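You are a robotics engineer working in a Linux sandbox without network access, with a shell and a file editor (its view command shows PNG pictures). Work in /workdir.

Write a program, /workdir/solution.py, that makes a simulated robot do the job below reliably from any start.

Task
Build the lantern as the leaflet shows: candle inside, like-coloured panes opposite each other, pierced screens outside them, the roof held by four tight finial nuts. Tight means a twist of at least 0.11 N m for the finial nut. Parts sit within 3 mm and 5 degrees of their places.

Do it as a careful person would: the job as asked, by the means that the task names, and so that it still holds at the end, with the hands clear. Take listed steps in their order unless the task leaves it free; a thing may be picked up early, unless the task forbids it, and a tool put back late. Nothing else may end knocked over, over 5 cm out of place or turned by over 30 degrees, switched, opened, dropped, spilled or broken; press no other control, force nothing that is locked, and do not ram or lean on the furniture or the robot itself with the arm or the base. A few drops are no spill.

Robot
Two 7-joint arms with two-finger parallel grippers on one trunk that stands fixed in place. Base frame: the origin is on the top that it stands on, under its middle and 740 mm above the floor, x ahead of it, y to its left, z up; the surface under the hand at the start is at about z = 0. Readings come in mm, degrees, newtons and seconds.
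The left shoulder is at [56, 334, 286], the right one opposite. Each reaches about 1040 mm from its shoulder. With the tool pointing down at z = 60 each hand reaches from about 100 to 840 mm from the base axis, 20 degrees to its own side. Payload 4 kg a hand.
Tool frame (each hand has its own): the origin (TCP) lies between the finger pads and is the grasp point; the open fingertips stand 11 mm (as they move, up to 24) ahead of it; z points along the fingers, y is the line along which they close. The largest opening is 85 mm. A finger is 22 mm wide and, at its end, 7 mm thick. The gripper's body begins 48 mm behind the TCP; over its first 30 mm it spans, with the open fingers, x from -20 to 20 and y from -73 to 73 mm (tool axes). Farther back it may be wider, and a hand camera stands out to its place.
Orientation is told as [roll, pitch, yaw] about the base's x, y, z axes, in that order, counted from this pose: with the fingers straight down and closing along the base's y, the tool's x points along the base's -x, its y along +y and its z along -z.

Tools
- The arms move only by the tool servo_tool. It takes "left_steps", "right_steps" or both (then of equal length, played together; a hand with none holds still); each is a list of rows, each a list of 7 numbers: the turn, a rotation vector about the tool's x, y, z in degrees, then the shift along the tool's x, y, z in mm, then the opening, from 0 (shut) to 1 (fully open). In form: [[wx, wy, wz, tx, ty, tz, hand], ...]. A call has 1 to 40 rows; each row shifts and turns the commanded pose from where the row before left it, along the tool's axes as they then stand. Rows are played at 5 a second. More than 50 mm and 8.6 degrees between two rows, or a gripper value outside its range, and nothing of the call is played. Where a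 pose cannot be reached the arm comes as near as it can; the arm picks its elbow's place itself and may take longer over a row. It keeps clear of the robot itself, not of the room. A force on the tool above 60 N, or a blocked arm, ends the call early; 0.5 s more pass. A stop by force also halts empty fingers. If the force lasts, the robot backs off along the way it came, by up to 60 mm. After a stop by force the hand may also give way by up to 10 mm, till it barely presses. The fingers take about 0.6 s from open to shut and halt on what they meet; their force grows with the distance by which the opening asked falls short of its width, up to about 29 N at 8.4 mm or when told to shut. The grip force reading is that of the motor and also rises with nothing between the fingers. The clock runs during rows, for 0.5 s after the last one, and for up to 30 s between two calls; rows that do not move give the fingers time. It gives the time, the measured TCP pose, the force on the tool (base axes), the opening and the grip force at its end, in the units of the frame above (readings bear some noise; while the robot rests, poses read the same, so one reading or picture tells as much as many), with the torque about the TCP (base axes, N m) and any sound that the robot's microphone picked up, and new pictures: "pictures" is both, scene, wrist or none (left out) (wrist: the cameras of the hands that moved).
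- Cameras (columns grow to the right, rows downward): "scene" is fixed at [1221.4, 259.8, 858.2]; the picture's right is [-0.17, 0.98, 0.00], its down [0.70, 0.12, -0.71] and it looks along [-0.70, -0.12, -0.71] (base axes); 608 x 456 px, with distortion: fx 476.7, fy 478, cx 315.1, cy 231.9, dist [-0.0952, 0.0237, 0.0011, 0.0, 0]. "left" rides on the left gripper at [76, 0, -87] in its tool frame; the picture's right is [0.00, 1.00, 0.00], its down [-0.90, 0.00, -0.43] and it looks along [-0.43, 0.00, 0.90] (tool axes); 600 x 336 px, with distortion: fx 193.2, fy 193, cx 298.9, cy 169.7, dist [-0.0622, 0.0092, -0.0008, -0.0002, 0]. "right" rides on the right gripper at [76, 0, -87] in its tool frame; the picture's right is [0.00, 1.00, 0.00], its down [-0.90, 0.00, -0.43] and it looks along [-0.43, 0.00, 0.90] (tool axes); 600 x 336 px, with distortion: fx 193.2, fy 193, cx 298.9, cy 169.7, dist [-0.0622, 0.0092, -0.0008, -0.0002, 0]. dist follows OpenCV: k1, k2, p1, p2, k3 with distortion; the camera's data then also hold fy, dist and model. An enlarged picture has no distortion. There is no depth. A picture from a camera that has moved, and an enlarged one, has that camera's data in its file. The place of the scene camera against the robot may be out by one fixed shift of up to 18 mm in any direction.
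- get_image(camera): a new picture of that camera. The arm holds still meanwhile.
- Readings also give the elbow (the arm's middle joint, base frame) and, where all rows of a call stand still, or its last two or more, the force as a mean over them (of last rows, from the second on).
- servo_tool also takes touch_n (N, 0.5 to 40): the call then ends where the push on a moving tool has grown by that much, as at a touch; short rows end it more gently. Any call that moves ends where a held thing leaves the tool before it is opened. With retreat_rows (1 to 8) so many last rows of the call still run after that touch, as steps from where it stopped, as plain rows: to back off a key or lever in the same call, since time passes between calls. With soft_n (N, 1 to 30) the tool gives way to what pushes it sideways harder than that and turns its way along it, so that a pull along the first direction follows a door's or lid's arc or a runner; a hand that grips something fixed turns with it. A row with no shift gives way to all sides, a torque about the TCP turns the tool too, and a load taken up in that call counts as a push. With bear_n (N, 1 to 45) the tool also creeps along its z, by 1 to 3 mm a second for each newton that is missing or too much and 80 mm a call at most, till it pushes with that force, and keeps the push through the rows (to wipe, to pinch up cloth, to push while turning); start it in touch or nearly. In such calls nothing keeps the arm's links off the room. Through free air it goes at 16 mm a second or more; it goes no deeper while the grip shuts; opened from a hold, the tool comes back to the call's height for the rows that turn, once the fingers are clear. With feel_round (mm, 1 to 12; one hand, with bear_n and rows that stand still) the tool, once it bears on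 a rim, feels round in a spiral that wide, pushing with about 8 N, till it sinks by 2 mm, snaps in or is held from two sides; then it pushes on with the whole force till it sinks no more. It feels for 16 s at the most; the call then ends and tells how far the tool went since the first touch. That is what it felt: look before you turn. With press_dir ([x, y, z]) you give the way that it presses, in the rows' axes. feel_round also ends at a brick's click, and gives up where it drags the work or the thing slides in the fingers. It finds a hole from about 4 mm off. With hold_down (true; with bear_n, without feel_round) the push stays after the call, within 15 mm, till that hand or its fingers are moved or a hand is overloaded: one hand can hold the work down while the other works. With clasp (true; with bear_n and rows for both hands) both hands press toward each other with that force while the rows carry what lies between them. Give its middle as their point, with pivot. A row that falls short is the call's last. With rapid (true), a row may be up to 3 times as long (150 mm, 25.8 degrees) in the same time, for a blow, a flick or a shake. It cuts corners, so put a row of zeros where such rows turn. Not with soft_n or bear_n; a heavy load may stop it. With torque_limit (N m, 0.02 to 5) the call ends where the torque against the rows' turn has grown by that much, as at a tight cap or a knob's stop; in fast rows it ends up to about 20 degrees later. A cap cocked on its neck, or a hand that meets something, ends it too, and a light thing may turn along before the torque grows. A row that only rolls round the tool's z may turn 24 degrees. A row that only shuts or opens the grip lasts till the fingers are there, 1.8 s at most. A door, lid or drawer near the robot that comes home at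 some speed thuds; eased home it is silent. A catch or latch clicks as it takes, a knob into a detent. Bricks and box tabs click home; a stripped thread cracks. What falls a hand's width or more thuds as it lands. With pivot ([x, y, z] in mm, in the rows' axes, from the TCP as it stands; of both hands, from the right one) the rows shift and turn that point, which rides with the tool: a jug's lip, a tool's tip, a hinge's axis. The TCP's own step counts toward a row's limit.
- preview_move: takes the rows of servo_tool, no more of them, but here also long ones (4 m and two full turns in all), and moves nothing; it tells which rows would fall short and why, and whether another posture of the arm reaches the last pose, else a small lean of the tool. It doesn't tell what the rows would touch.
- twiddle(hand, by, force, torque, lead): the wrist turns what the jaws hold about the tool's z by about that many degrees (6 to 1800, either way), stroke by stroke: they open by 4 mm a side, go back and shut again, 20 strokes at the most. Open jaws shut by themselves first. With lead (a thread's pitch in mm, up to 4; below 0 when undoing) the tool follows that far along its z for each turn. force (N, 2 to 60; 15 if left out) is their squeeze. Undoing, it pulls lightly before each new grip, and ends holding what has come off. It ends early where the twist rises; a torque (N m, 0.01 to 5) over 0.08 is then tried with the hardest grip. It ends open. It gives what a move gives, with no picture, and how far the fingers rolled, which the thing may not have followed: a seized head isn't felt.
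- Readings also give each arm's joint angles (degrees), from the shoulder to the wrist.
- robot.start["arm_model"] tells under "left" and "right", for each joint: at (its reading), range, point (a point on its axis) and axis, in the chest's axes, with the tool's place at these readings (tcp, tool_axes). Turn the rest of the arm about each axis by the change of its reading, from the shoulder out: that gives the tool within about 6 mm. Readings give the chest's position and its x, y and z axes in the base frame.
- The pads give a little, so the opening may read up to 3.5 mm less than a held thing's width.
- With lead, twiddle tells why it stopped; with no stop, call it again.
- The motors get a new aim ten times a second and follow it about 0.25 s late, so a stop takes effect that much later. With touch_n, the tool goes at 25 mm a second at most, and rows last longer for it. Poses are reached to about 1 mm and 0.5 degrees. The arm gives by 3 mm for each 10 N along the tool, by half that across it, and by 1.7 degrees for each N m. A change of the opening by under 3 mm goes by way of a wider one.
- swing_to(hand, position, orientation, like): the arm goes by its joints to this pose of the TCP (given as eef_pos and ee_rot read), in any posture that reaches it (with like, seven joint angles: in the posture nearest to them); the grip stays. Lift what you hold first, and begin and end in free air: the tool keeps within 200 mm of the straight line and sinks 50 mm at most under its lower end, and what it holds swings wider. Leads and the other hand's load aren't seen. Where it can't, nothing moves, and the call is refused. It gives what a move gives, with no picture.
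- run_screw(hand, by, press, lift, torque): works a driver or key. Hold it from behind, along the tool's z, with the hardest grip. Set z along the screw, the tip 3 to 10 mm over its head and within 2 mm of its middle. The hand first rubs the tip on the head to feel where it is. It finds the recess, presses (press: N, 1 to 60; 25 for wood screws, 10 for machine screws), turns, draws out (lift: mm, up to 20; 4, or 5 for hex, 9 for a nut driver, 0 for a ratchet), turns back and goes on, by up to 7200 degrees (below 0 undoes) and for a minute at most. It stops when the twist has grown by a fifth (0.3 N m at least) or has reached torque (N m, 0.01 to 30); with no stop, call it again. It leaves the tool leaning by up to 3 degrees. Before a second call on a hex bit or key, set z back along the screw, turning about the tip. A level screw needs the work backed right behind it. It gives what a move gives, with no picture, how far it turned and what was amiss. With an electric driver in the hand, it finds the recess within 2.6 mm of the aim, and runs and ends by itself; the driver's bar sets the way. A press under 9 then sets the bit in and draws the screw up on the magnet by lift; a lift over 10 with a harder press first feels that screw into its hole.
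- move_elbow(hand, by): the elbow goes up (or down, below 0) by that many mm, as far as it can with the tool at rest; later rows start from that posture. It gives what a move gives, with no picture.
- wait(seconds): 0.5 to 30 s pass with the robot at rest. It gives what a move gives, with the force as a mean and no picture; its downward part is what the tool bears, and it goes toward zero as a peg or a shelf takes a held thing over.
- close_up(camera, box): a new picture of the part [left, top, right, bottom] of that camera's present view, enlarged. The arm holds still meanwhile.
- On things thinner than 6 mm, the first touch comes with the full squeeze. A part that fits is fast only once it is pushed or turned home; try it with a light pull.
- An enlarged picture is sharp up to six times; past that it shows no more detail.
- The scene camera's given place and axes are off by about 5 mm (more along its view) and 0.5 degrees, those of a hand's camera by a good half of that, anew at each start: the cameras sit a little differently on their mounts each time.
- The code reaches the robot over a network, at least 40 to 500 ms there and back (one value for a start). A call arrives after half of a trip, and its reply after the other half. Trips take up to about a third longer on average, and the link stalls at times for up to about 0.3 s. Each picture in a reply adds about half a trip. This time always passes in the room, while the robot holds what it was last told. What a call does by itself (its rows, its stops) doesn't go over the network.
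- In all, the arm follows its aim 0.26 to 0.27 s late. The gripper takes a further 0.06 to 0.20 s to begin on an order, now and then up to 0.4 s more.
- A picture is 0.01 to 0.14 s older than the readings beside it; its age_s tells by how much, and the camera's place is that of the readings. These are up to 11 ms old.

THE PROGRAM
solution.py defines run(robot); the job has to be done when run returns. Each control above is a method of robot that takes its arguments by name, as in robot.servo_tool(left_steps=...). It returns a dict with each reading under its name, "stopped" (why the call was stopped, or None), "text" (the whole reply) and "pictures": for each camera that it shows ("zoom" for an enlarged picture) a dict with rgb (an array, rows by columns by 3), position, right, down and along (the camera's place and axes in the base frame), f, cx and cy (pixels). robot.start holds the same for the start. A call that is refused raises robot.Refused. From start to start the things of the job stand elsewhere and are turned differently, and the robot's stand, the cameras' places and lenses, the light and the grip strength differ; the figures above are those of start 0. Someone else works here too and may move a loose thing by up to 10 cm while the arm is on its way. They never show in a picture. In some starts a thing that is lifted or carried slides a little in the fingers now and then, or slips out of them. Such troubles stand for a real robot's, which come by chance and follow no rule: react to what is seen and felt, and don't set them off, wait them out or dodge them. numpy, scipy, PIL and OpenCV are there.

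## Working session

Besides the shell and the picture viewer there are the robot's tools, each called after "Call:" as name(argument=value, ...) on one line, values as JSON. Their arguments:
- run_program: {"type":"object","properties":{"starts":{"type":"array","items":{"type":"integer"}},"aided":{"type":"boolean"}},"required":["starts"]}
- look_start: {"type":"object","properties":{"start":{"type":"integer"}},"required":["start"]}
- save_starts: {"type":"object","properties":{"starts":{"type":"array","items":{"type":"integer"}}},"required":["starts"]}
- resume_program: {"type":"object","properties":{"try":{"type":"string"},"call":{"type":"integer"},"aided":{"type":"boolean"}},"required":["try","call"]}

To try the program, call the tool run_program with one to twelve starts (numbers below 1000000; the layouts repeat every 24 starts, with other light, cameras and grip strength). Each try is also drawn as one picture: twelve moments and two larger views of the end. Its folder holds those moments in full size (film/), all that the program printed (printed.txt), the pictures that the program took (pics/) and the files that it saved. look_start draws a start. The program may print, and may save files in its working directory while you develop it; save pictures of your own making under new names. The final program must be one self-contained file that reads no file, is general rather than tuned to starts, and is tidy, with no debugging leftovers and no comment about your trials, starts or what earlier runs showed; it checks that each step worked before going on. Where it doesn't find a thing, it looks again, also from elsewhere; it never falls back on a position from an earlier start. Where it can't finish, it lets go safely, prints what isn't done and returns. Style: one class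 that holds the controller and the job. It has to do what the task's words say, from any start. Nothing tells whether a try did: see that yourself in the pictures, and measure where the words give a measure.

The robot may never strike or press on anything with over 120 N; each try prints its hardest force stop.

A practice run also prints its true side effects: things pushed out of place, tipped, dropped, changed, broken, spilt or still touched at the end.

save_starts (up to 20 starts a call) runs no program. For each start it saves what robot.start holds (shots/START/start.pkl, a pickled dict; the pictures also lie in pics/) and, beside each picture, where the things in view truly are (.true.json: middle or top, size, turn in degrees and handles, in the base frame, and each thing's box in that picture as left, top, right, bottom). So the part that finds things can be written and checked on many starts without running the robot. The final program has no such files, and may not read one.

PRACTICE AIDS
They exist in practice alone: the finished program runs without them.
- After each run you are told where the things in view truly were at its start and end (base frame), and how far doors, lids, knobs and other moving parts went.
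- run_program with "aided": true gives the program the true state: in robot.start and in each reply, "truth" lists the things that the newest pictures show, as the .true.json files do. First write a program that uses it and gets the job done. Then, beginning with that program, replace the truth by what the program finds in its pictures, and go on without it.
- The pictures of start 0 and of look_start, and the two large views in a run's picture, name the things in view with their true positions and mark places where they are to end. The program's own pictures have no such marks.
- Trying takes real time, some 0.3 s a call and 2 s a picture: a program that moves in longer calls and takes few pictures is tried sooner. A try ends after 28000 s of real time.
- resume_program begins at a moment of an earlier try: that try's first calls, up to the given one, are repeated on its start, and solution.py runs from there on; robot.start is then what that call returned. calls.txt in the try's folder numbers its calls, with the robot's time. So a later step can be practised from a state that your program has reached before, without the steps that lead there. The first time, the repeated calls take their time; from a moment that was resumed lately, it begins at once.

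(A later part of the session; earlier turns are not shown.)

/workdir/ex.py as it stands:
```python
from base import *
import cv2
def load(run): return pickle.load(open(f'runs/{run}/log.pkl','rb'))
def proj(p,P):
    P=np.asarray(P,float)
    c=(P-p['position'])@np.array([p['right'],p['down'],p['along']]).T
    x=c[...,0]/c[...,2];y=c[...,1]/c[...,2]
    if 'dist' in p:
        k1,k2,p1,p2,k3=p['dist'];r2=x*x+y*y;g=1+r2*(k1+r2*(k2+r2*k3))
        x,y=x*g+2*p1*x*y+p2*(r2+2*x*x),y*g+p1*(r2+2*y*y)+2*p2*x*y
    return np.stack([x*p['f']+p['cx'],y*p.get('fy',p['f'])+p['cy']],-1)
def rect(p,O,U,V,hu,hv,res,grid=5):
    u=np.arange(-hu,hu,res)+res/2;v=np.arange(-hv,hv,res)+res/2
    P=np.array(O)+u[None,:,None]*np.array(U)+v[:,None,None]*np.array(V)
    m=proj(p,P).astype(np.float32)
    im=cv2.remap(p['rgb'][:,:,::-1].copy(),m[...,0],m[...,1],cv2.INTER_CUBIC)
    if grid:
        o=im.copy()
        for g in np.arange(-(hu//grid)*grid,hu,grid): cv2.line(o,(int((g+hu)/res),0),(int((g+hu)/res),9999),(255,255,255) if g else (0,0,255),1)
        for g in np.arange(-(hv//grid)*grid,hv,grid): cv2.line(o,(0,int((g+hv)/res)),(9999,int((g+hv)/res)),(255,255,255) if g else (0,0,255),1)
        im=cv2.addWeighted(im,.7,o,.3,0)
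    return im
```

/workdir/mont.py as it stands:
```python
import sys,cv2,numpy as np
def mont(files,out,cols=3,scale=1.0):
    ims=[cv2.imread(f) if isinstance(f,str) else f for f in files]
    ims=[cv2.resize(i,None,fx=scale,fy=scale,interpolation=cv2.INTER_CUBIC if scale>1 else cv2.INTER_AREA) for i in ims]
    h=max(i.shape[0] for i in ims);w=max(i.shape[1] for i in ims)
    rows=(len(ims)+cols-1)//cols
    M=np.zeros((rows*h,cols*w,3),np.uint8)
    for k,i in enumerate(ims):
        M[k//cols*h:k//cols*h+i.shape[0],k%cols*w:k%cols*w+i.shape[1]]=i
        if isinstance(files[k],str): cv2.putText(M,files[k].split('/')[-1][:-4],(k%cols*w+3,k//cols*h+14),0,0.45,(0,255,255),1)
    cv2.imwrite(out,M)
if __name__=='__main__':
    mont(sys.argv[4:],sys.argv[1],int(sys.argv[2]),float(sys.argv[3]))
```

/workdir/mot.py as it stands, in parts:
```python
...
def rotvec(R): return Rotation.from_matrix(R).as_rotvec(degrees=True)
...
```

View /workdir/pics/m.png

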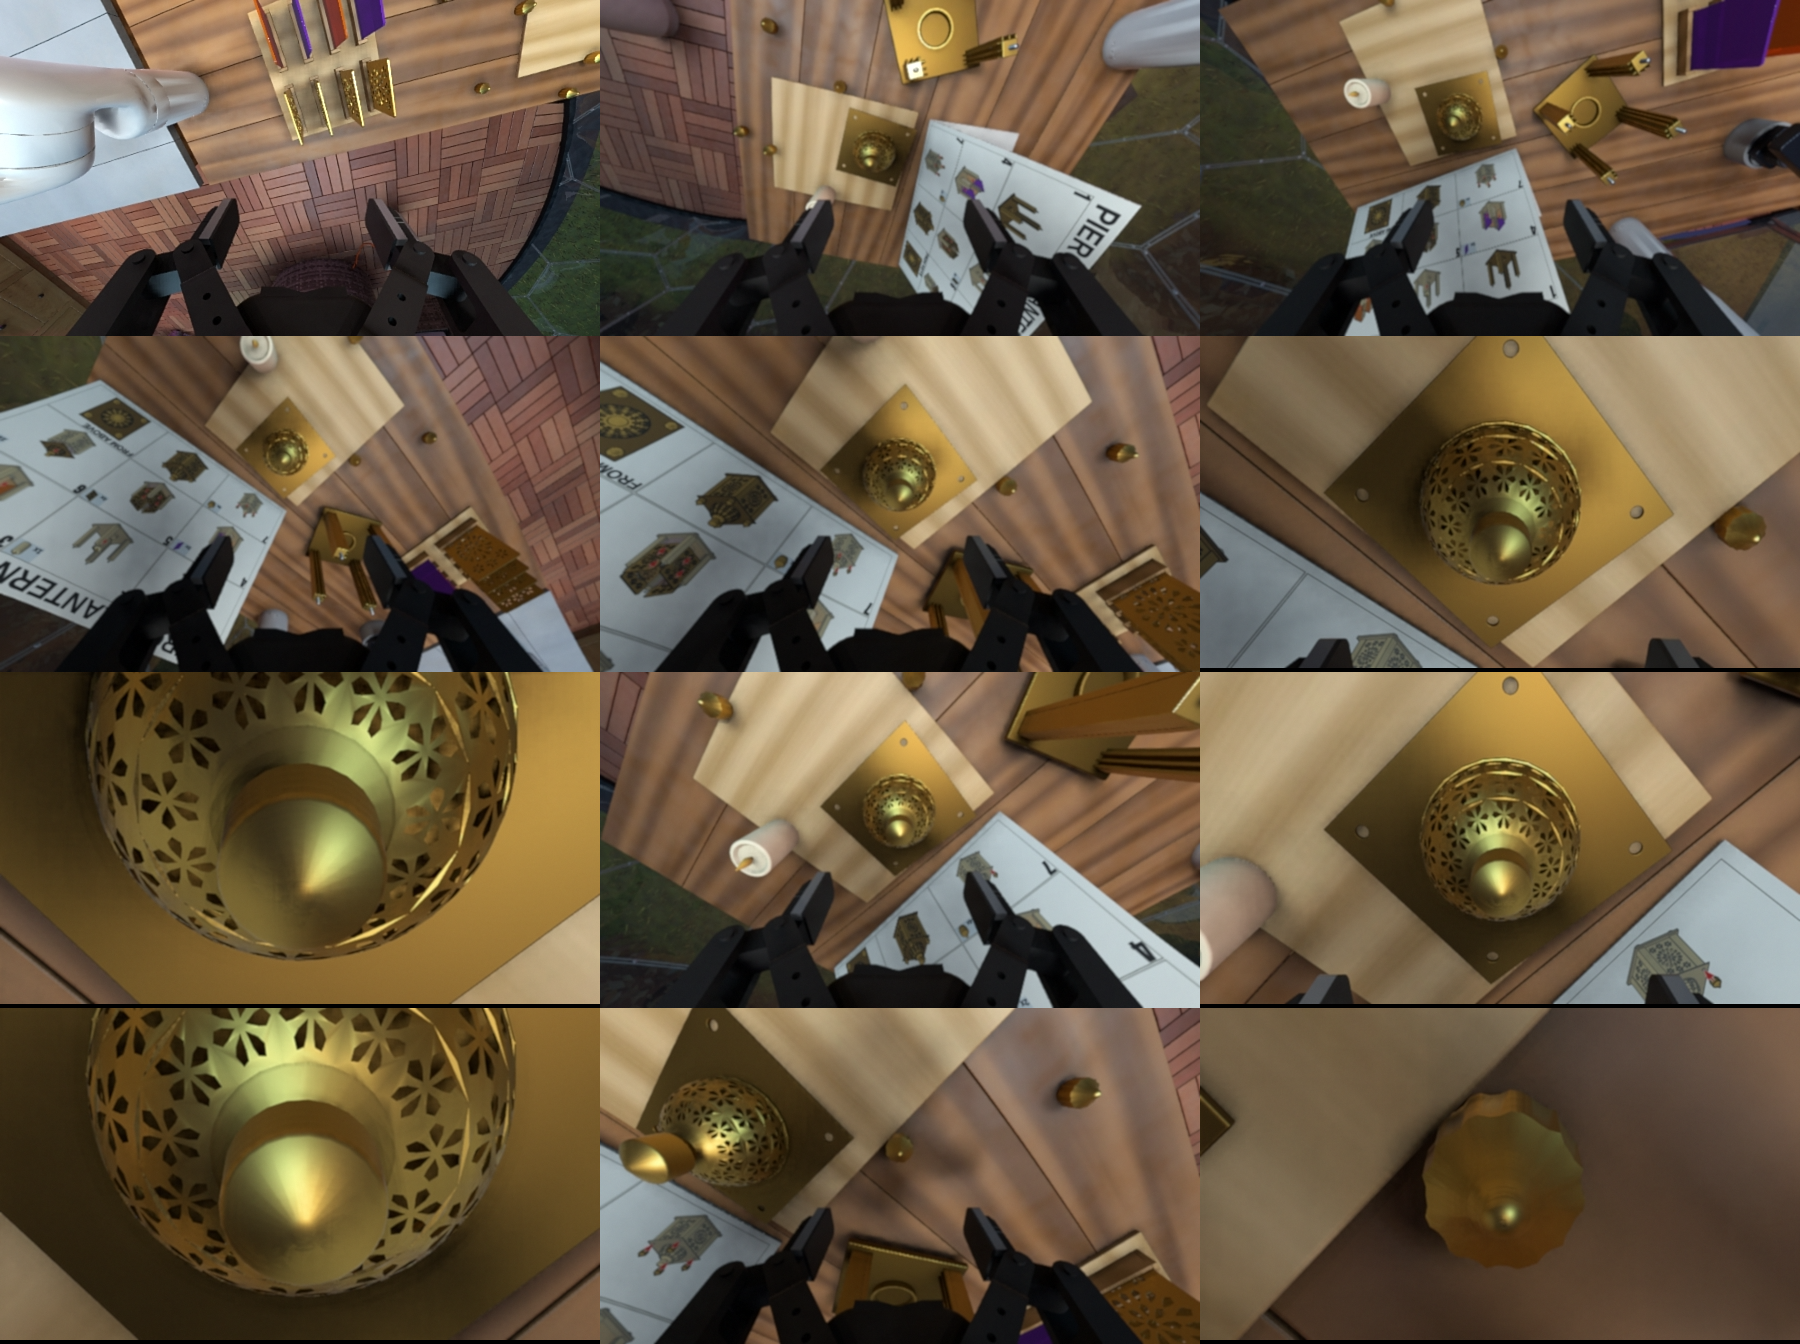

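```bash
cd /workdir; python3 -c "
from ex import *
from mont import mont
L=load('006_start0');K=load('010_start0');Q=load('012_start0');P=load('005_start0')
ims=[L[i] for i in (13,15,17,19,21)]+[K[i] for i in (3,4,5,19,20,21)]+[Q[i] for i in (1,5,6)]+[P[1]]
mont([l[2]['rgb'][:,:,::-1] for l in ims],'pics/m.png',3)
"
python3 -c "
from mont import mont
mont([f'shots/{s}/pics/000_scene.png' for s in range(24)],'/workdir/pics/m2.png',6,0.5)
"
```

```text
(no output)
```

View /workdir/pics/m.png

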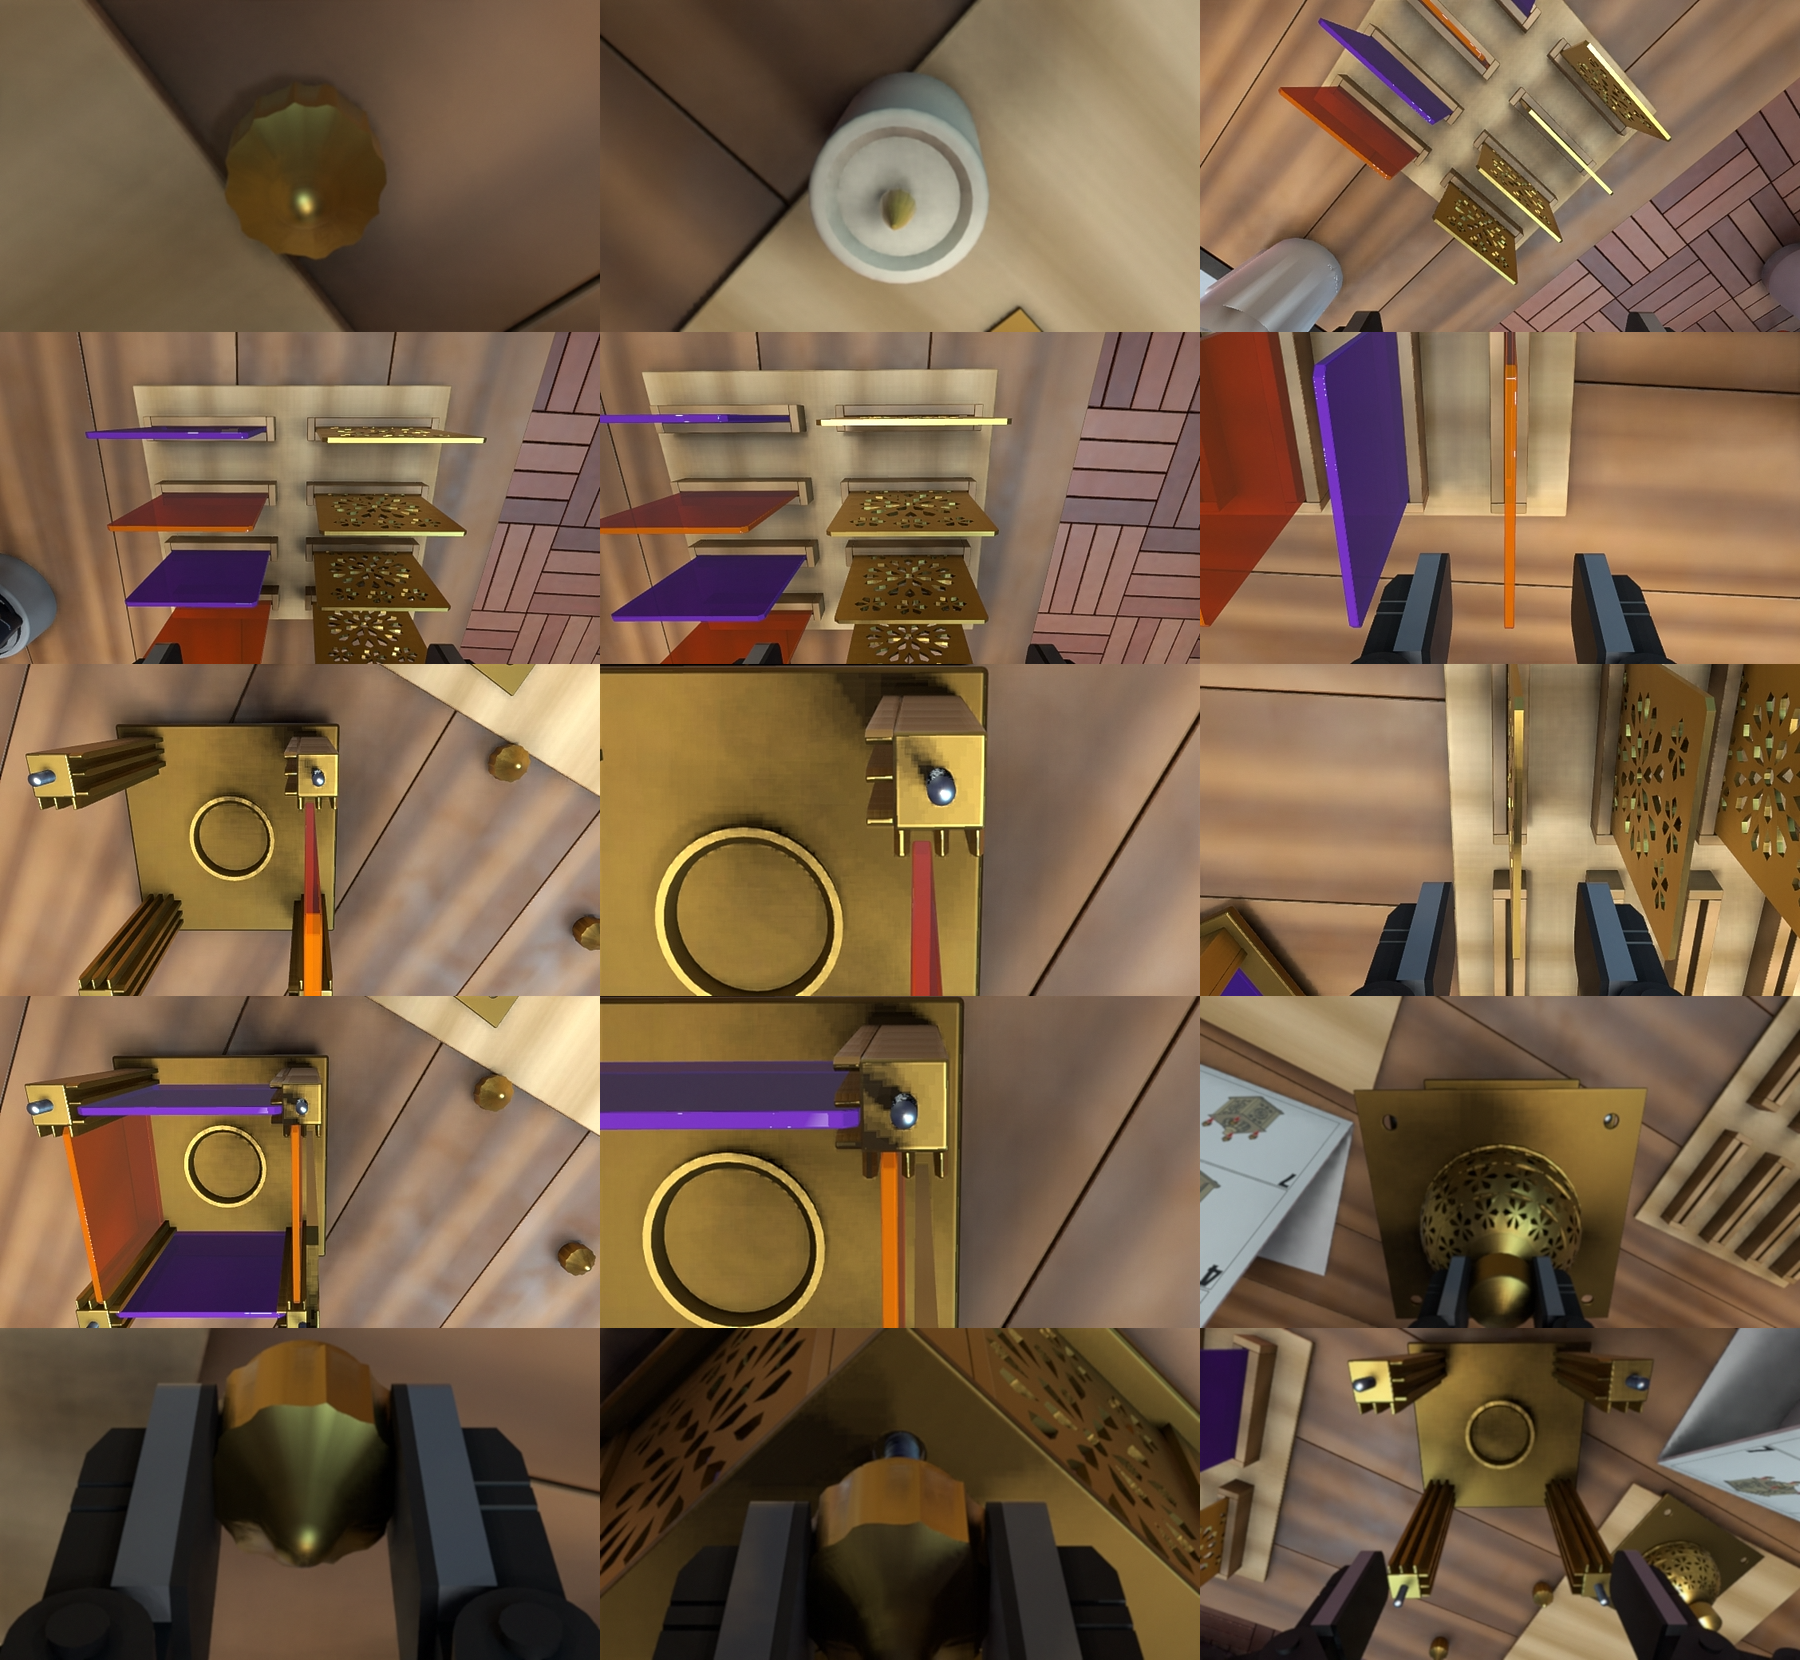

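View /workdir/pics/m2.png

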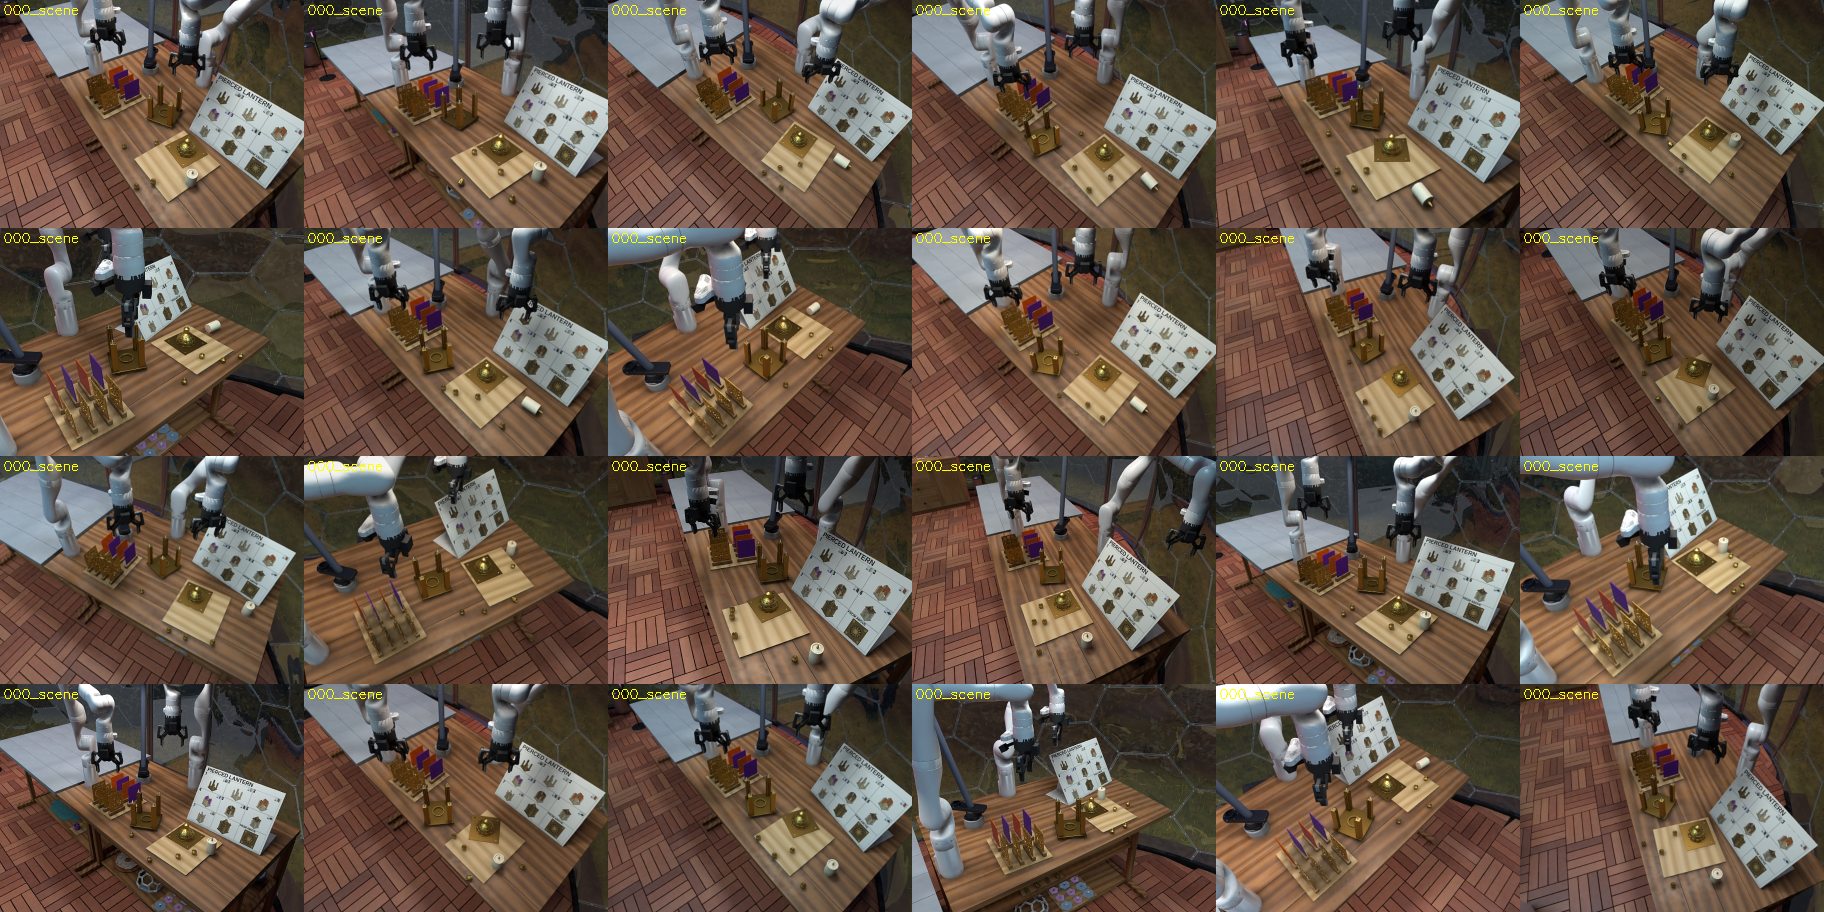

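```bash
cd /workdir; python3 -c "
import pickle,json
st=pickle.load(open('shots/0/start.pkl','rb'))
print(st.keys())
for h in('left','right'):
    m=st['arm_model'][h]
    print(h,json.dumps(m,default=lambda a:a.tolist()))
"; cat runs/012_start0/out.txt | cut -c1-330 | head -30; cat runs/009_start16/out.txt | cut -c1-260| head -30
```

```text
dict_keys(['stopped', 'text', 't', 'left_eef_pos', 'left_ee_rot', 'left_force', 'left_ft_torque', 'left_opening', 'left_grip_force', 'left_joint angles', 'left_elbow', 'right_eef_pos', 'right_ee_rot', 'right_force', 'right_ft_torque', 'right_opening', 'right_grip_force', 'right_joint angles', 'right_elbow', 'chest position', 'chest axes', 'pictures', 'arm_model'])
left {"at": [-41.73, 36.1, -93.56, 100.92, 36.3, 83.26, 122.39], "range": [[-175.0, 175.0], [-126.0, 126.0], [-175.0, 175.0], [2.0, 145.0], [-175.0, 175.0], [-117.0, 117.0], [-175.0, 175.0]], "point": [[60.0, 330.0, -128.3], [56.4, 334.0, 0.0], [144.7, 421.3, 170.0], [233.1, 500.7, 343.8], [339.9, 322.8, 323.1], [396.2, 233.9, 310.7], [396.0, 233.8, 143.2]], "axis": [[0.0, 0.0, -1.0], [-0.6657, 0.7462, 0.0], [0.4396, 0.3922, 0.808], [0.6431, 0.4905, -0.588], [0.5323, -0.8384, -0.1172], [0.8442, 0.536, -0.0001], [0.0001, -0.0002, -1.0]], "slides": [false, false, false, false, false, false, false], "tcp": [396.0, 233.7, 1.2], "tool_axes": [[-1.0, -0.0005, -0.0001], [-0.0005, 1.0, -0.0002], [0.0001, -0.0002, -1.0]]}
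right {"at": [19.12, 10.84, -22.14, 88.4, 4.11, 81.56, 138.49], "range": [[-175.0, 175.0], [-126.0, 126.0], [-175.0, 175.0], [2.0, 145.0], [-175.0, 175.0], [-117.0, 117.0], [-175.0, 175.0]], "point": [[60.0, -330.0, -128.3], [61.8, -335.1, 0.0], [101.2, -328.1, 206.7], [134.5, -310.4, 413.7], [284.7, -168.9, 383.6], [363.0, -99.3, 368.1], [362.9, -99.2, 200.6]], "axis": [[0.0, 0.0, 1.0], [-0.3275, 0.9448, 0.0], [-0.1777, -0.0616, -0.9822], [-0.6532, 0.7539, 0.0709], [-0.7407, -0.6556, 0.1467], [-0.6628, 0.7488, 0.0], [0.0, 0.0, 1.0]], "slides": [false, false, false, false, false, false, false], "tcp": [362.9, -99.2, 58.6], "tool_axes": [[-1.0, 0.0, 0.0], [0.0, 1.0, 0.0], [0.0, 0.0, -1.0]]}
266 r travel p [ 348.8 -280.1  349.3] [0.0, 0.0, -120.0] e [-1.2 -0.1 -0.7] F [0.6, 0.8, 1.7] T [-0.02, 0.01, 0.02] op 14.2 0.0 J [ -60   33 -110  100   31   93    8] el 639.8 
268 l  p [600.2 280.6 260. ] [0.0, 0.2, 177.1] e [0.2 0.6 0. ] F [-0.4, -0.1, -0.1] T [0.0, 0.01, 0.02] op 59.6 0.1 J [ -8  36 -25  68  15  79 -13] el 627.3 
270 l travel p [571.6 276.3 137.4] [-0.1, -0.2, 131.0] e [-0.4  0.3 -0.6] F [-0.1, -0.7, 0.2] T [0.0, -0.02, 0.03] op 49.6 0.1 J [-14  42 -34  86  26  60  22] el 601.3 
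273 l  p [572.1 276.9  85.1] [-0.1, -0.1, 131.1] e [ 0.1  0.9 -0.9] F [0.2, -0.7, 1.0] T [0.01, 0.0, -0.02] op 49.6 0.0 J [-13  46 -33  89  30  54  19] el 578.5 
275 l grip p [572.2 276.8  86. ] [-0.1, -0.1, 131.1] e [0.2 0.8 0. ] F [0.0, 0.2, 0.1] T [0.04, 0.03, 0.01] op 26.1 28.9 J [-14  46 -33  89  30  54  20] el 579.4 
276 l  p [572.3 276.3 108. ] [-0.2, -0.1, 131.1] e [0.3 0.3 0. ] F [0.4, 0.8, -2.7] T [-0.01, 0.02, 0.01] op 26.1 29.1 J [-14  44 -34  88  28  57  20] el 589.9 
278 l  p [572.4 276.6 207.5] [-0.2, -0.1, 131.1] e [ 0.4  0.6 -0.5] F [-0.2, -0.5, -2.8] T [-0.02, 0.01, -0.01] op 26.1 29.3 J [-15  38 -37  80  23  70  25] el 620.9 
281 l travel p [371.3 149.  253.3] [0.0, 0.1, 163.3] e [-0.7  0.6  0.3] F [0.1, -0.4, -2.0] T [0.0, 0.02, 0.0] op 26.1 29.4 J [ -1  14 -38 104   9  65 -23] el 696.2 
282 l  p [371.9 149.  243.6] [0.0, 0.1, 163.2] e [-0.1  0.6  0.6] F [-0.5, -0.2, -1.2] T [-0.01, -0.03, 0.04] op 26.1 28.6 J [  0  15 -37 106  10  63 -24] el 692.8 
286 l  p [372.  148.4 224.2] [0.0, 0.1, 163.2] e [0.  0.  6.2] F [-0.1, 0.4, -1.2] T [0.01, 0.02, -0.01] op 26.1 28.4 J [  1  16 -37 108  11  60 -25] el 689.5 ["stopped in row 13 (left hand): the force on the tool changed by as much as was asked; the commanded pose now lies on the row's line, as far along as the tool got"]
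288 l grip p [372.  148.4 224.3] [0.0, 0.1, 163.2] e [0.  0.  0.1] F [-0.3, 0.5, 0.0] T [-0.03, 0.01, -0.02] op 49.9 0.1 J [  1  16 -37 108  11  60 -25] el 689.5 
289 l  p [372.7 149.2 289.6] [0.0, 0.2, 163.2] e [ 0.7  0.8 -0.4] F [0.4, 0.2, -0.6] T [-0.01, 0.02, -0.01] op 49.9 0.0 J [ -1  12 -37 100   8  71 -21] el 699.9 
TRUTH [('lantern frame', [372.0, 148.0, 80.0], -17.0, 0), ('lantern roof', [372.0, 148.0, 186.0], -106.0, 0)]
293 l travel p [556.7 141.9  79. ] [0.1, 0.0, 150.1] e [-1.3  0.9 -1. ] F [0.4, 1.1, -0.6] T [0.01, -0.02, -0.01] op 40.0 0.1 J [  4  48 -30  86  27  54 -11] el 572.9 
296 l  p [556.6 142.3  30.6] [0.0, 0.0, 150.1] e [-1.4  1.3  4.6] F [-1.9, -0.3, 1.2] T [-0.01, -0.02, -0.02] op 39.7 0.1 J [  5  52 -27  87  29  48 -13] el 547.9 ["stopped in row 3 (left hand): the force on the tool changed by as much as was asked; the commanded pose now lies on the row's line, as far along as the tool got"]
297 l grip p [556.9 142.   32. ] [0.0, 0.1, 150.1] e [ 0.3 -0.3  1.4] F [0.0, 0.2, 2.5] T [-0.01, -0.03, -0.01] op 21.4 28.5 J [  5  52 -27  87  29  48 -13] el 547.5 
298 l  p [557.8 140.9  99.6] [0.1, 0.0, 150.1] e [-0.2 -0.1 -0.4] F [-0.7, 0.0, -0.2] T [-0.02, 0.01, -0.01] op 21.4 29.5 J [  4  46 -30  84  25  56 -10] el 580.6 
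303 l travel p [439.  184.8 200.6] [0.2, 0.1, -151.6] e [-0.24  0.2  -0.4 ] F [0.0, -0.1, 0.3] T [0.0, 0.0, 0.0] op 21.4 29.5 J [  4  22 -23 103  10  57 -59] el 677.0 
305 l  p [439.2 184.4 191.8] [0.1, 0.0, -151.7] e [-0.04 -0.2  25.8 ] F [-1.4, 0.5, 0.5] T [-0.03, 0.04, -0.02] op 21.4 28.8 J [  4  22 -23 104  10  56 -59] el 677.3 ["stopped in row 9 (left hand): the force on the tool changed by as much as was asked; the commanded pose now lies on the row's line, as far along as the tool got"]
TRUTH [('lantern frame', [372.0, 148.0, 80.0], -17.0, 0), ('finial nut', [441.0, 185.0, 175.0], 129.0, 0), ('finial nut', [603.0, 2.0, 15.0], -34.0, 0), ('finial nut', [756.0, 163.0, 23.0], 25.0, 0), ('finial nut', [785.0, 102.0, 15.0], 142.0, 0)]
370 l twiddle p [440.2 183.4 190.5] [-0.5, -0.5, -61.6] e [ 1.  -1.  -1.3] F [-0.3, 0.2, 0.5] T [-0.01, -0.02, 0.01] op 32.4 0.1 J [-25  46 -79 102  47  73 176] el 583.5 ['fingers rolled: 990.0', 'strokes: 6']
TRUTH [('lantern frame', [372.0, 148.0, 80.0], -17.0, 0), ('finial nut', [440.0, 185.0, 167.0], -137.0, 0), ('finial nut', [603.0, 2.0, 15.0], -34.0, 0), ('finial nut', [756.0, 163.0, 23.0], 25.0, 0), ('finial nut', [785.0, 102.0, 15.0], 142.0, 0)]
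441 l twiddle p [439.6 184.8 188.7] [-0.7, 0.5, -61.6] e [-0.6  1.4 -1.8] F [0.3, -0.1, 0.1] T [-0.02, 0.0, 0.0] op 32.4 0.1 J [-25  46 -79 102  47  74 175] el 581.0 ['fingers rolled: 900.0', 'strokes: 6']
TRUTH [('lantern frame', [372.0, 148.0, 80.0], -17.0, 0), ('finial nut', [440.0, 185.0, 165.0], 43.0, 0), ('finial nut', [603.0, 2.0, 15.0], -34.0, 0), ('finial nut', [756.0, 163.0, 23.0], 25.0, 0), ('finial nut', [785.0, 102.0, 15.0], 142.0, 0)]
502 l twiddle p [440.  184.8 188.2] [1.4, 0.1, 98.7] e [ 0.4  0.  -0.5] F [0.7, -0.4, 0.3] T [0.01, 0.02, -0.03] op 32.4 0.1 J [ -4  26 -34 102  15  58  46] el 667.2 ['fingers rolled: 552.0', 'strokes: 6', 'stopped: the twist at the wrist rose to the torque asked for']
TRUTH [('lantern frame', [373.0, 149.0, 80.0], -17.0, 0), ('finial nut', [440.0, 185.0, 164.0], -157.0, 0), ('finial nut', [603.0, 2.0, 15.0], -34.0, 0), ('finial nut', [756.0, 163.0, 23.0], 25.0, 0), ('finial nut', [785.0, 102.0, 15.0], 142.0, 0)]
left go [330. 330. 420.] [ 0.  0. 60.] err [ 0.4 -1.1  0. ] [-0.01 -0.22 -0.  ] F [1.0, 0.5, 1.4] T [-0.03, -0.04, -0.02] op 85.2 0.0 J [-76.5, -12.4, -58.0, 90.1, -10.6, 96.2, 138.0] None
right go [560.   0. 200.] [  0.   0. -72.] err [-0.1 -1.2  0.7] [-0.29 -0.09  0.  ] F [0.0, -0.8, 0.2] T [0.0, 0.02, 0.03] op 85.0 0.0 J [30.6, 44.6, -6.1, 59.7, 4.7, 76.0, 71.9] None
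right go [560.   0. 200.] [   0.    0. -162.] err [ 0.   1.3 -1.2] [ 0.32 -0.    0.1 ] F [-0.6, 0.2, -0.4] T [-0.01, 0.0, 0.03] op 85.0 0.1 J [40.0, 44.6, 14.7, 60.3, -10.8, 76.1, -8.7] None
right go [560.   0. 200.] [   0.    0. -162.] err [ 0.9 -0.1  0.3] [ 0.   0.  -0.2] F [-0.4, 0.0, 0.3] T [0.03, 0.01, 0.02] op 44.2 0.1 J [39.9, 44.6, 14.8, 60.0, -10.7, 76.5, -9.0] None
right go [560.   0. 200.] [   0.    0. -162.] err [-0.5 -0.1 -0.1] [0.  0.  0.3] F [-0.2, 0.6, 0.8] T [-0.02, 0.01, -0.02] op 22.2 0.0 J [40.0, 44.5, 14.7, 60.4, -10.5, 76.4, -8.6] None
right go [560.   0. 200.] [   0.    0. -162.] err [-0.4  0.2  0.2] [ 0.   0.  -0.2] F [0.6, -1.0, 0.1] T [0.01, 0.0, 0.01] op 0.2 22.6 J [40.0, 44.5, 14.8, 60.3, -10.6, 76.4, -9.1] None
right go [560.   0. 200.] [  0.   0. 108.] err [ 0.4  0.5 -0.2] [ 0.03 -0.1   0.3 ] F [0.7, 0.1, 0.8] T [-0.04, 0.01, 0.01] op 0.2 22.2 J [48.9, 46.9, 35.4, 60.8, -25.5, 79.1, -89.7] None
right go [560.   0. 200.] [ 0.  0. 80.] err [-0.3 -0.2 -0.1] [ 0.1  -0.02 -0.2 ] F [0.7, 0.2, 0.0] T [0.0, 0.01, 0.02] op 0.2 22.3 J [51.2, 47.9, 41.0, 61.2, -29.7, 80.3, -115.7] None
right go [560.   0. 200.] [ 0.  0. 48.] err [0.4 0.3 0. ] [ 0.  0. -0.] F [-0.1, -0.8, -0.6] T [-0.02, 0.0, -0.01] op 22.1 0.1 J [53.3, 49.5, 47.1, 60.8, -34.2, 82.3, -145.1] None
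```

```bash
cd /workdir; cat > chk.py <<'E'
from ex import *
from mot import HANG,rotvec
from scipy.spatial.transform import Rotation
for s in range(0,24,3):
    st=pickle.load(open(f'shots/{s}/start.pkl','rb'))
    o=[]
    for h in('left','right'):
        p=st['pictures'][h];R=Rotation.from_euler('xyz',st[h+'_ee_rot'],degrees=True).as_matrix()@HANG
        o+=[R.T@(p['position']-np.array(st[h+'_eef_pos'])),R.T@p['along']*100,p['f'],p['cx'],p['cy'],p['dist'][:2]]
    print(*o)
for run in('006_start0','010_start0'):
  for tag,h,p,pose in load(run)[:22]:
    if h=='scene':continue
    P,R=pose;C=np.array([p['right'],p['down'],p['along']]).T
    N=np.array([[0,1,0],[-.9025,0,-.4307],[-.4307,0,.9025]]).T
    print(tag,h,p['position']-P-R@[76,0,-87],rotvec((R@N).T@C),p['f'],p['cx'],p['cy'],p['rgb'].shape)
print(p.keys(),p['right'],p['position'])
E
python3 chk.py; ls runs/012_start0; cat runs/012_start0/calls.txt | tail -8 | cut -c1-200
```

```text
[ 76.1  -1.8 -87. ] [-43.07   0.03  90.25] 193.2 298.9 169.7 [-0.06  0.01] [ 76.   -0.4 -86.9] [-43.1   -0.01  90.23] 193.2 298.9 169.7 [-0.06  0.01]
[ 76.   -1.6 -86.8] [-42.83  -0.06  90.36] 193.2 298.9 169.7 [-0.06  0.01] [ 76.1  -0.1 -86.8] [-42.78  -0.07  90.39] 193.2 298.9 169.7 [-0.06  0.01]
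[ 75.6  -1.3 -86.8] [-42.9   -0.04  90.33] 193.2 298.9 169.7 [-0.06  0.01] [ 76.2  -0.3 -86.7] [-42.91  -0.04  90.33] 193.2 298.9 169.7 [-0.06  0.01]
[ 77.7   1.  -86.8] [-42.95   0.07  90.31] 193.2 298.9 169.7 [-0.06  0.01] [ 76.9   0.2 -86.9] [-42.97   0.07  90.3 ] 193.2 298.9 169.7 [-0.06  0.01]
[ 77.35   0.44 -86.64] [-42.92  -0.2   90.32] 193.2 298.9 169.7 [-0.06  0.01] [ 76.5  -0.1 -86.9] [-43.01  -0.17  90.28] 193.2 298.9 169.7 [-0.06  0.01]
[ 75.9   1.7 -87. ] [-43.09   0.02  90.24] 193.2 298.9 169.7 [-0.06  0.01] [ 76.5   0.6 -86.7] [-43.08   0.06  90.25] 193.2 298.9 169.7 [-0.06  0.01]
[ 76.2  -1.5 -86.9] [-43.08   0.11  90.25] 193.2 298.9 169.7 [-0.06  0.01] [ 76.1  -0.3 -87. ] [-43.05   0.12  90.26] 193.2 298.9 169.7 [-0.06  0.01]
[ 76.9   1.  -86.8] [-43.02   0.    90.27] 193.2 298.9 169.7 [-0.06  0.01] [ 76.6   0.4 -86.7] [-43.07  -0.06  90.25] 193.2 298.9 169.7 [-0.06  0.01]
full right [-0.05 -0.26  0.1 ] [0.03 0.04 0.02] 193.2 298.9 169.7 (336, 600, 3)
full left [ 0.38 -1.92  0.33] [ 0.01 -0.08  0.04] 193.2 298.9 169.7 (336, 600, 3)
full left [ 0.66 -2.05  0.04] [ 0.04 -0.09 -0.01] 193.2 298.9 169.7 (336, 600, 3)
full left [ 0.7  -1.58  0.34] [ 0.08 -0.06 -0.01] 193.2 298.9 169.7 (336, 600, 3)
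full left [ 0.55 -1.73 -0.27] [ 0.07 -0.05  0.05] 193.2 298.9 169.7 (336, 600, 3)
roof left [ 0.55 -1.73 -0.27] [ 0.07 -0.05  0.05] 424.4 299.5 235.7 (332, 600, 3)
knob left [ 0.55 -1.73 -0.27] [ 0.07 -0.05  0.05] 1136.9 299.1 253.1 (332, 600, 3)
full left [ 0.45 -2.2   0.2 ] [ 0.03 -0.02  0.03] 193.2 298.9 169.7 (336, 600, 3)
roof left [ 0.45 -2.2   0.2 ] [ 0.03 -0.02  0.03] 424.4 299.5 235.7 (332, 600, 3)
knob left [ 0.35 -2.2   0.2 ] [ 0.03 -0.02  0.03] 1136.9 299.1 253.1 (332, 600, 3)
full left [ 0.85 -1.66  0.13] [0.03 0.01 0.03] 193.2 298.9 169.7 (336, 600, 3)
nut left [ 0.95 -1.66  0.13] [0.03 0.01 0.03] 1133.2 299.3 347.9 (332, 600, 3)
full left [ 0.83 -2.18  0.13] [-0.02 -0.04  0.02] 193.2 298.9 169.7 (336, 600, 3)
nut left [ 0.83 -2.08  0.13] [-0.02 -0.04  0.02] 1133.2 299.3 347.9 (332, 600, 3)
full left [ 0.7  -1.58  0.07] [ 0.08 -0.01  0.07] 193.2 298.9 169.7 (336, 600, 3)
candle left [ 0.7  -1.48  0.07] [ 0.07 -0.01  0.07] 746.7 335.6 322.6 (332, 600, 3)
full right [ 0.32 -0.25 -0.07] [0.07 0.02 0.07] 193.2 298.9 169.7 (336, 600, 3)
rack right [ 0.32 -0.25 -0.07] [0.07 0.02 0.07] 360.0 297.3 257.2 (332, 600, 3)
full right [ 0.19 -0.19 -0.23] [0.02 0.07 0.  ] 193.2 298.9 169.7 (336, 600, 3)
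rack right [ 0.19 -0.09 -0.23] [ 0.02  0.07 -0.  ] 360.0 297.3 257.2 (332, 600, 3)
full right [ 0.66 -0.17 -0.1 ] [0.11 0.04 0.03] 193.2 298.9 169.7 (336, 600, 3)
rack right [ 0.66 -0.17 -0.1 ] [0.11 0.04 0.02] 360.0 297.3 257.2 (332, 600, 3)
candle held left [ 0.76 -1.99  0.07] [ 0.09 -0.05  0.04] 550.7 302.5 7.7 (332, 600, 3)
candle over left [ 0.61 -1.8  -0.26] [ 0.08 -0.04  0.05] 503.5 84.2 -134.8 (332, 600, 3)
sheet right [ 0.41 -0.74  0.07] [ 0.05 -0.09  0.01] 559.4 302.5 167.7 (332, 600, 3)
held right [ 0.03  0.14 -0.1 ] [ 0.05 -0.02  0.02] 503.1 302.3 285.6 (332, 600, 3)
held foot right [0.03 0.24 0.  ] [ 0.05 -0.02  0.01] 1117.1 305.2 503.8 (332, 600, 3)
sheet right [ 0.52 -0.5   0.23] [ 0.09 -0.02  0.  ] 559.4 302.5 164.8 (332, 600, 3)
held right [ 0.1   0.05 -0.03] [0.06 0.08 0.06] 503.1 302.3 285.6 (332, 600, 3)
held foot right [0.1  0.05 0.17] [0.07 0.09 0.06] 1117.1 305.2 503.8 (332, 600, 3)
sheet right [ 0.25 -0.42 -0.16] [ 0.06 -0.03 -0.06] 559.4 299.5 164.8 (332, 600, 3)
held right [ 0.41 -0.34 -0.6 ] [ 0.02  0.05 -0.02] 503.1 302.3 285.6 (332, 600, 3)
held foot right [ 0.41 -0.34 -0.5 ] [ 0.02  0.04 -0.02] 1117.1 305.2 503.8 (332, 600, 3)
sheet right [ 0.43  0.05 -0.4 ] [ 0.06  0.03 -0.02] 559.4 302.5 164.8 (332, 600, 3)
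held right [ 0.72 -0.43 -0.16] [ 0.04 -0.01 -0.01] 503.1 302.3 285.6 (332, 600, 3)
held foot right [ 0.82 -0.43 -0.06] [ 0.03 -0.01  0.  ] 1117.1 305.2 503.8 (332, 600, 3)
sheet right [ 0.42 -0.16 -0.2 ] [ 0.03 -0.01 -0.04] 559.0 305.6 164.7 (332, 600, 3)
held right [ 0.32  0.18 -0.17] [ 0.08  0.03 -0.01] 503.1 302.3 285.6 (332, 600, 3)
held foot right [ 0.32  0.18 -0.37] [ 0.07  0.03 -0.02] 1117.1 305.2 503.8 (332, 600, 3)
dict_keys(['position', 'right', 'down', 'along', 'f', 'cx', 'cy', 'age_s', 'rgb']) [ 0.96 -0.29 -0.  ] [449.5 204.6 364.8]
calls.txt
film
film.png
log.pkl
out.txt
pics
printed.txt
solution.py
174 370.0 s get_image
175 370.2 s close_up
176 441.0 s twiddle
177 441.2 s get_image
178 441.4 s close_up
179 502.4 s twiddle
180 502.6 s get_image
181 502.8 s close_up
```

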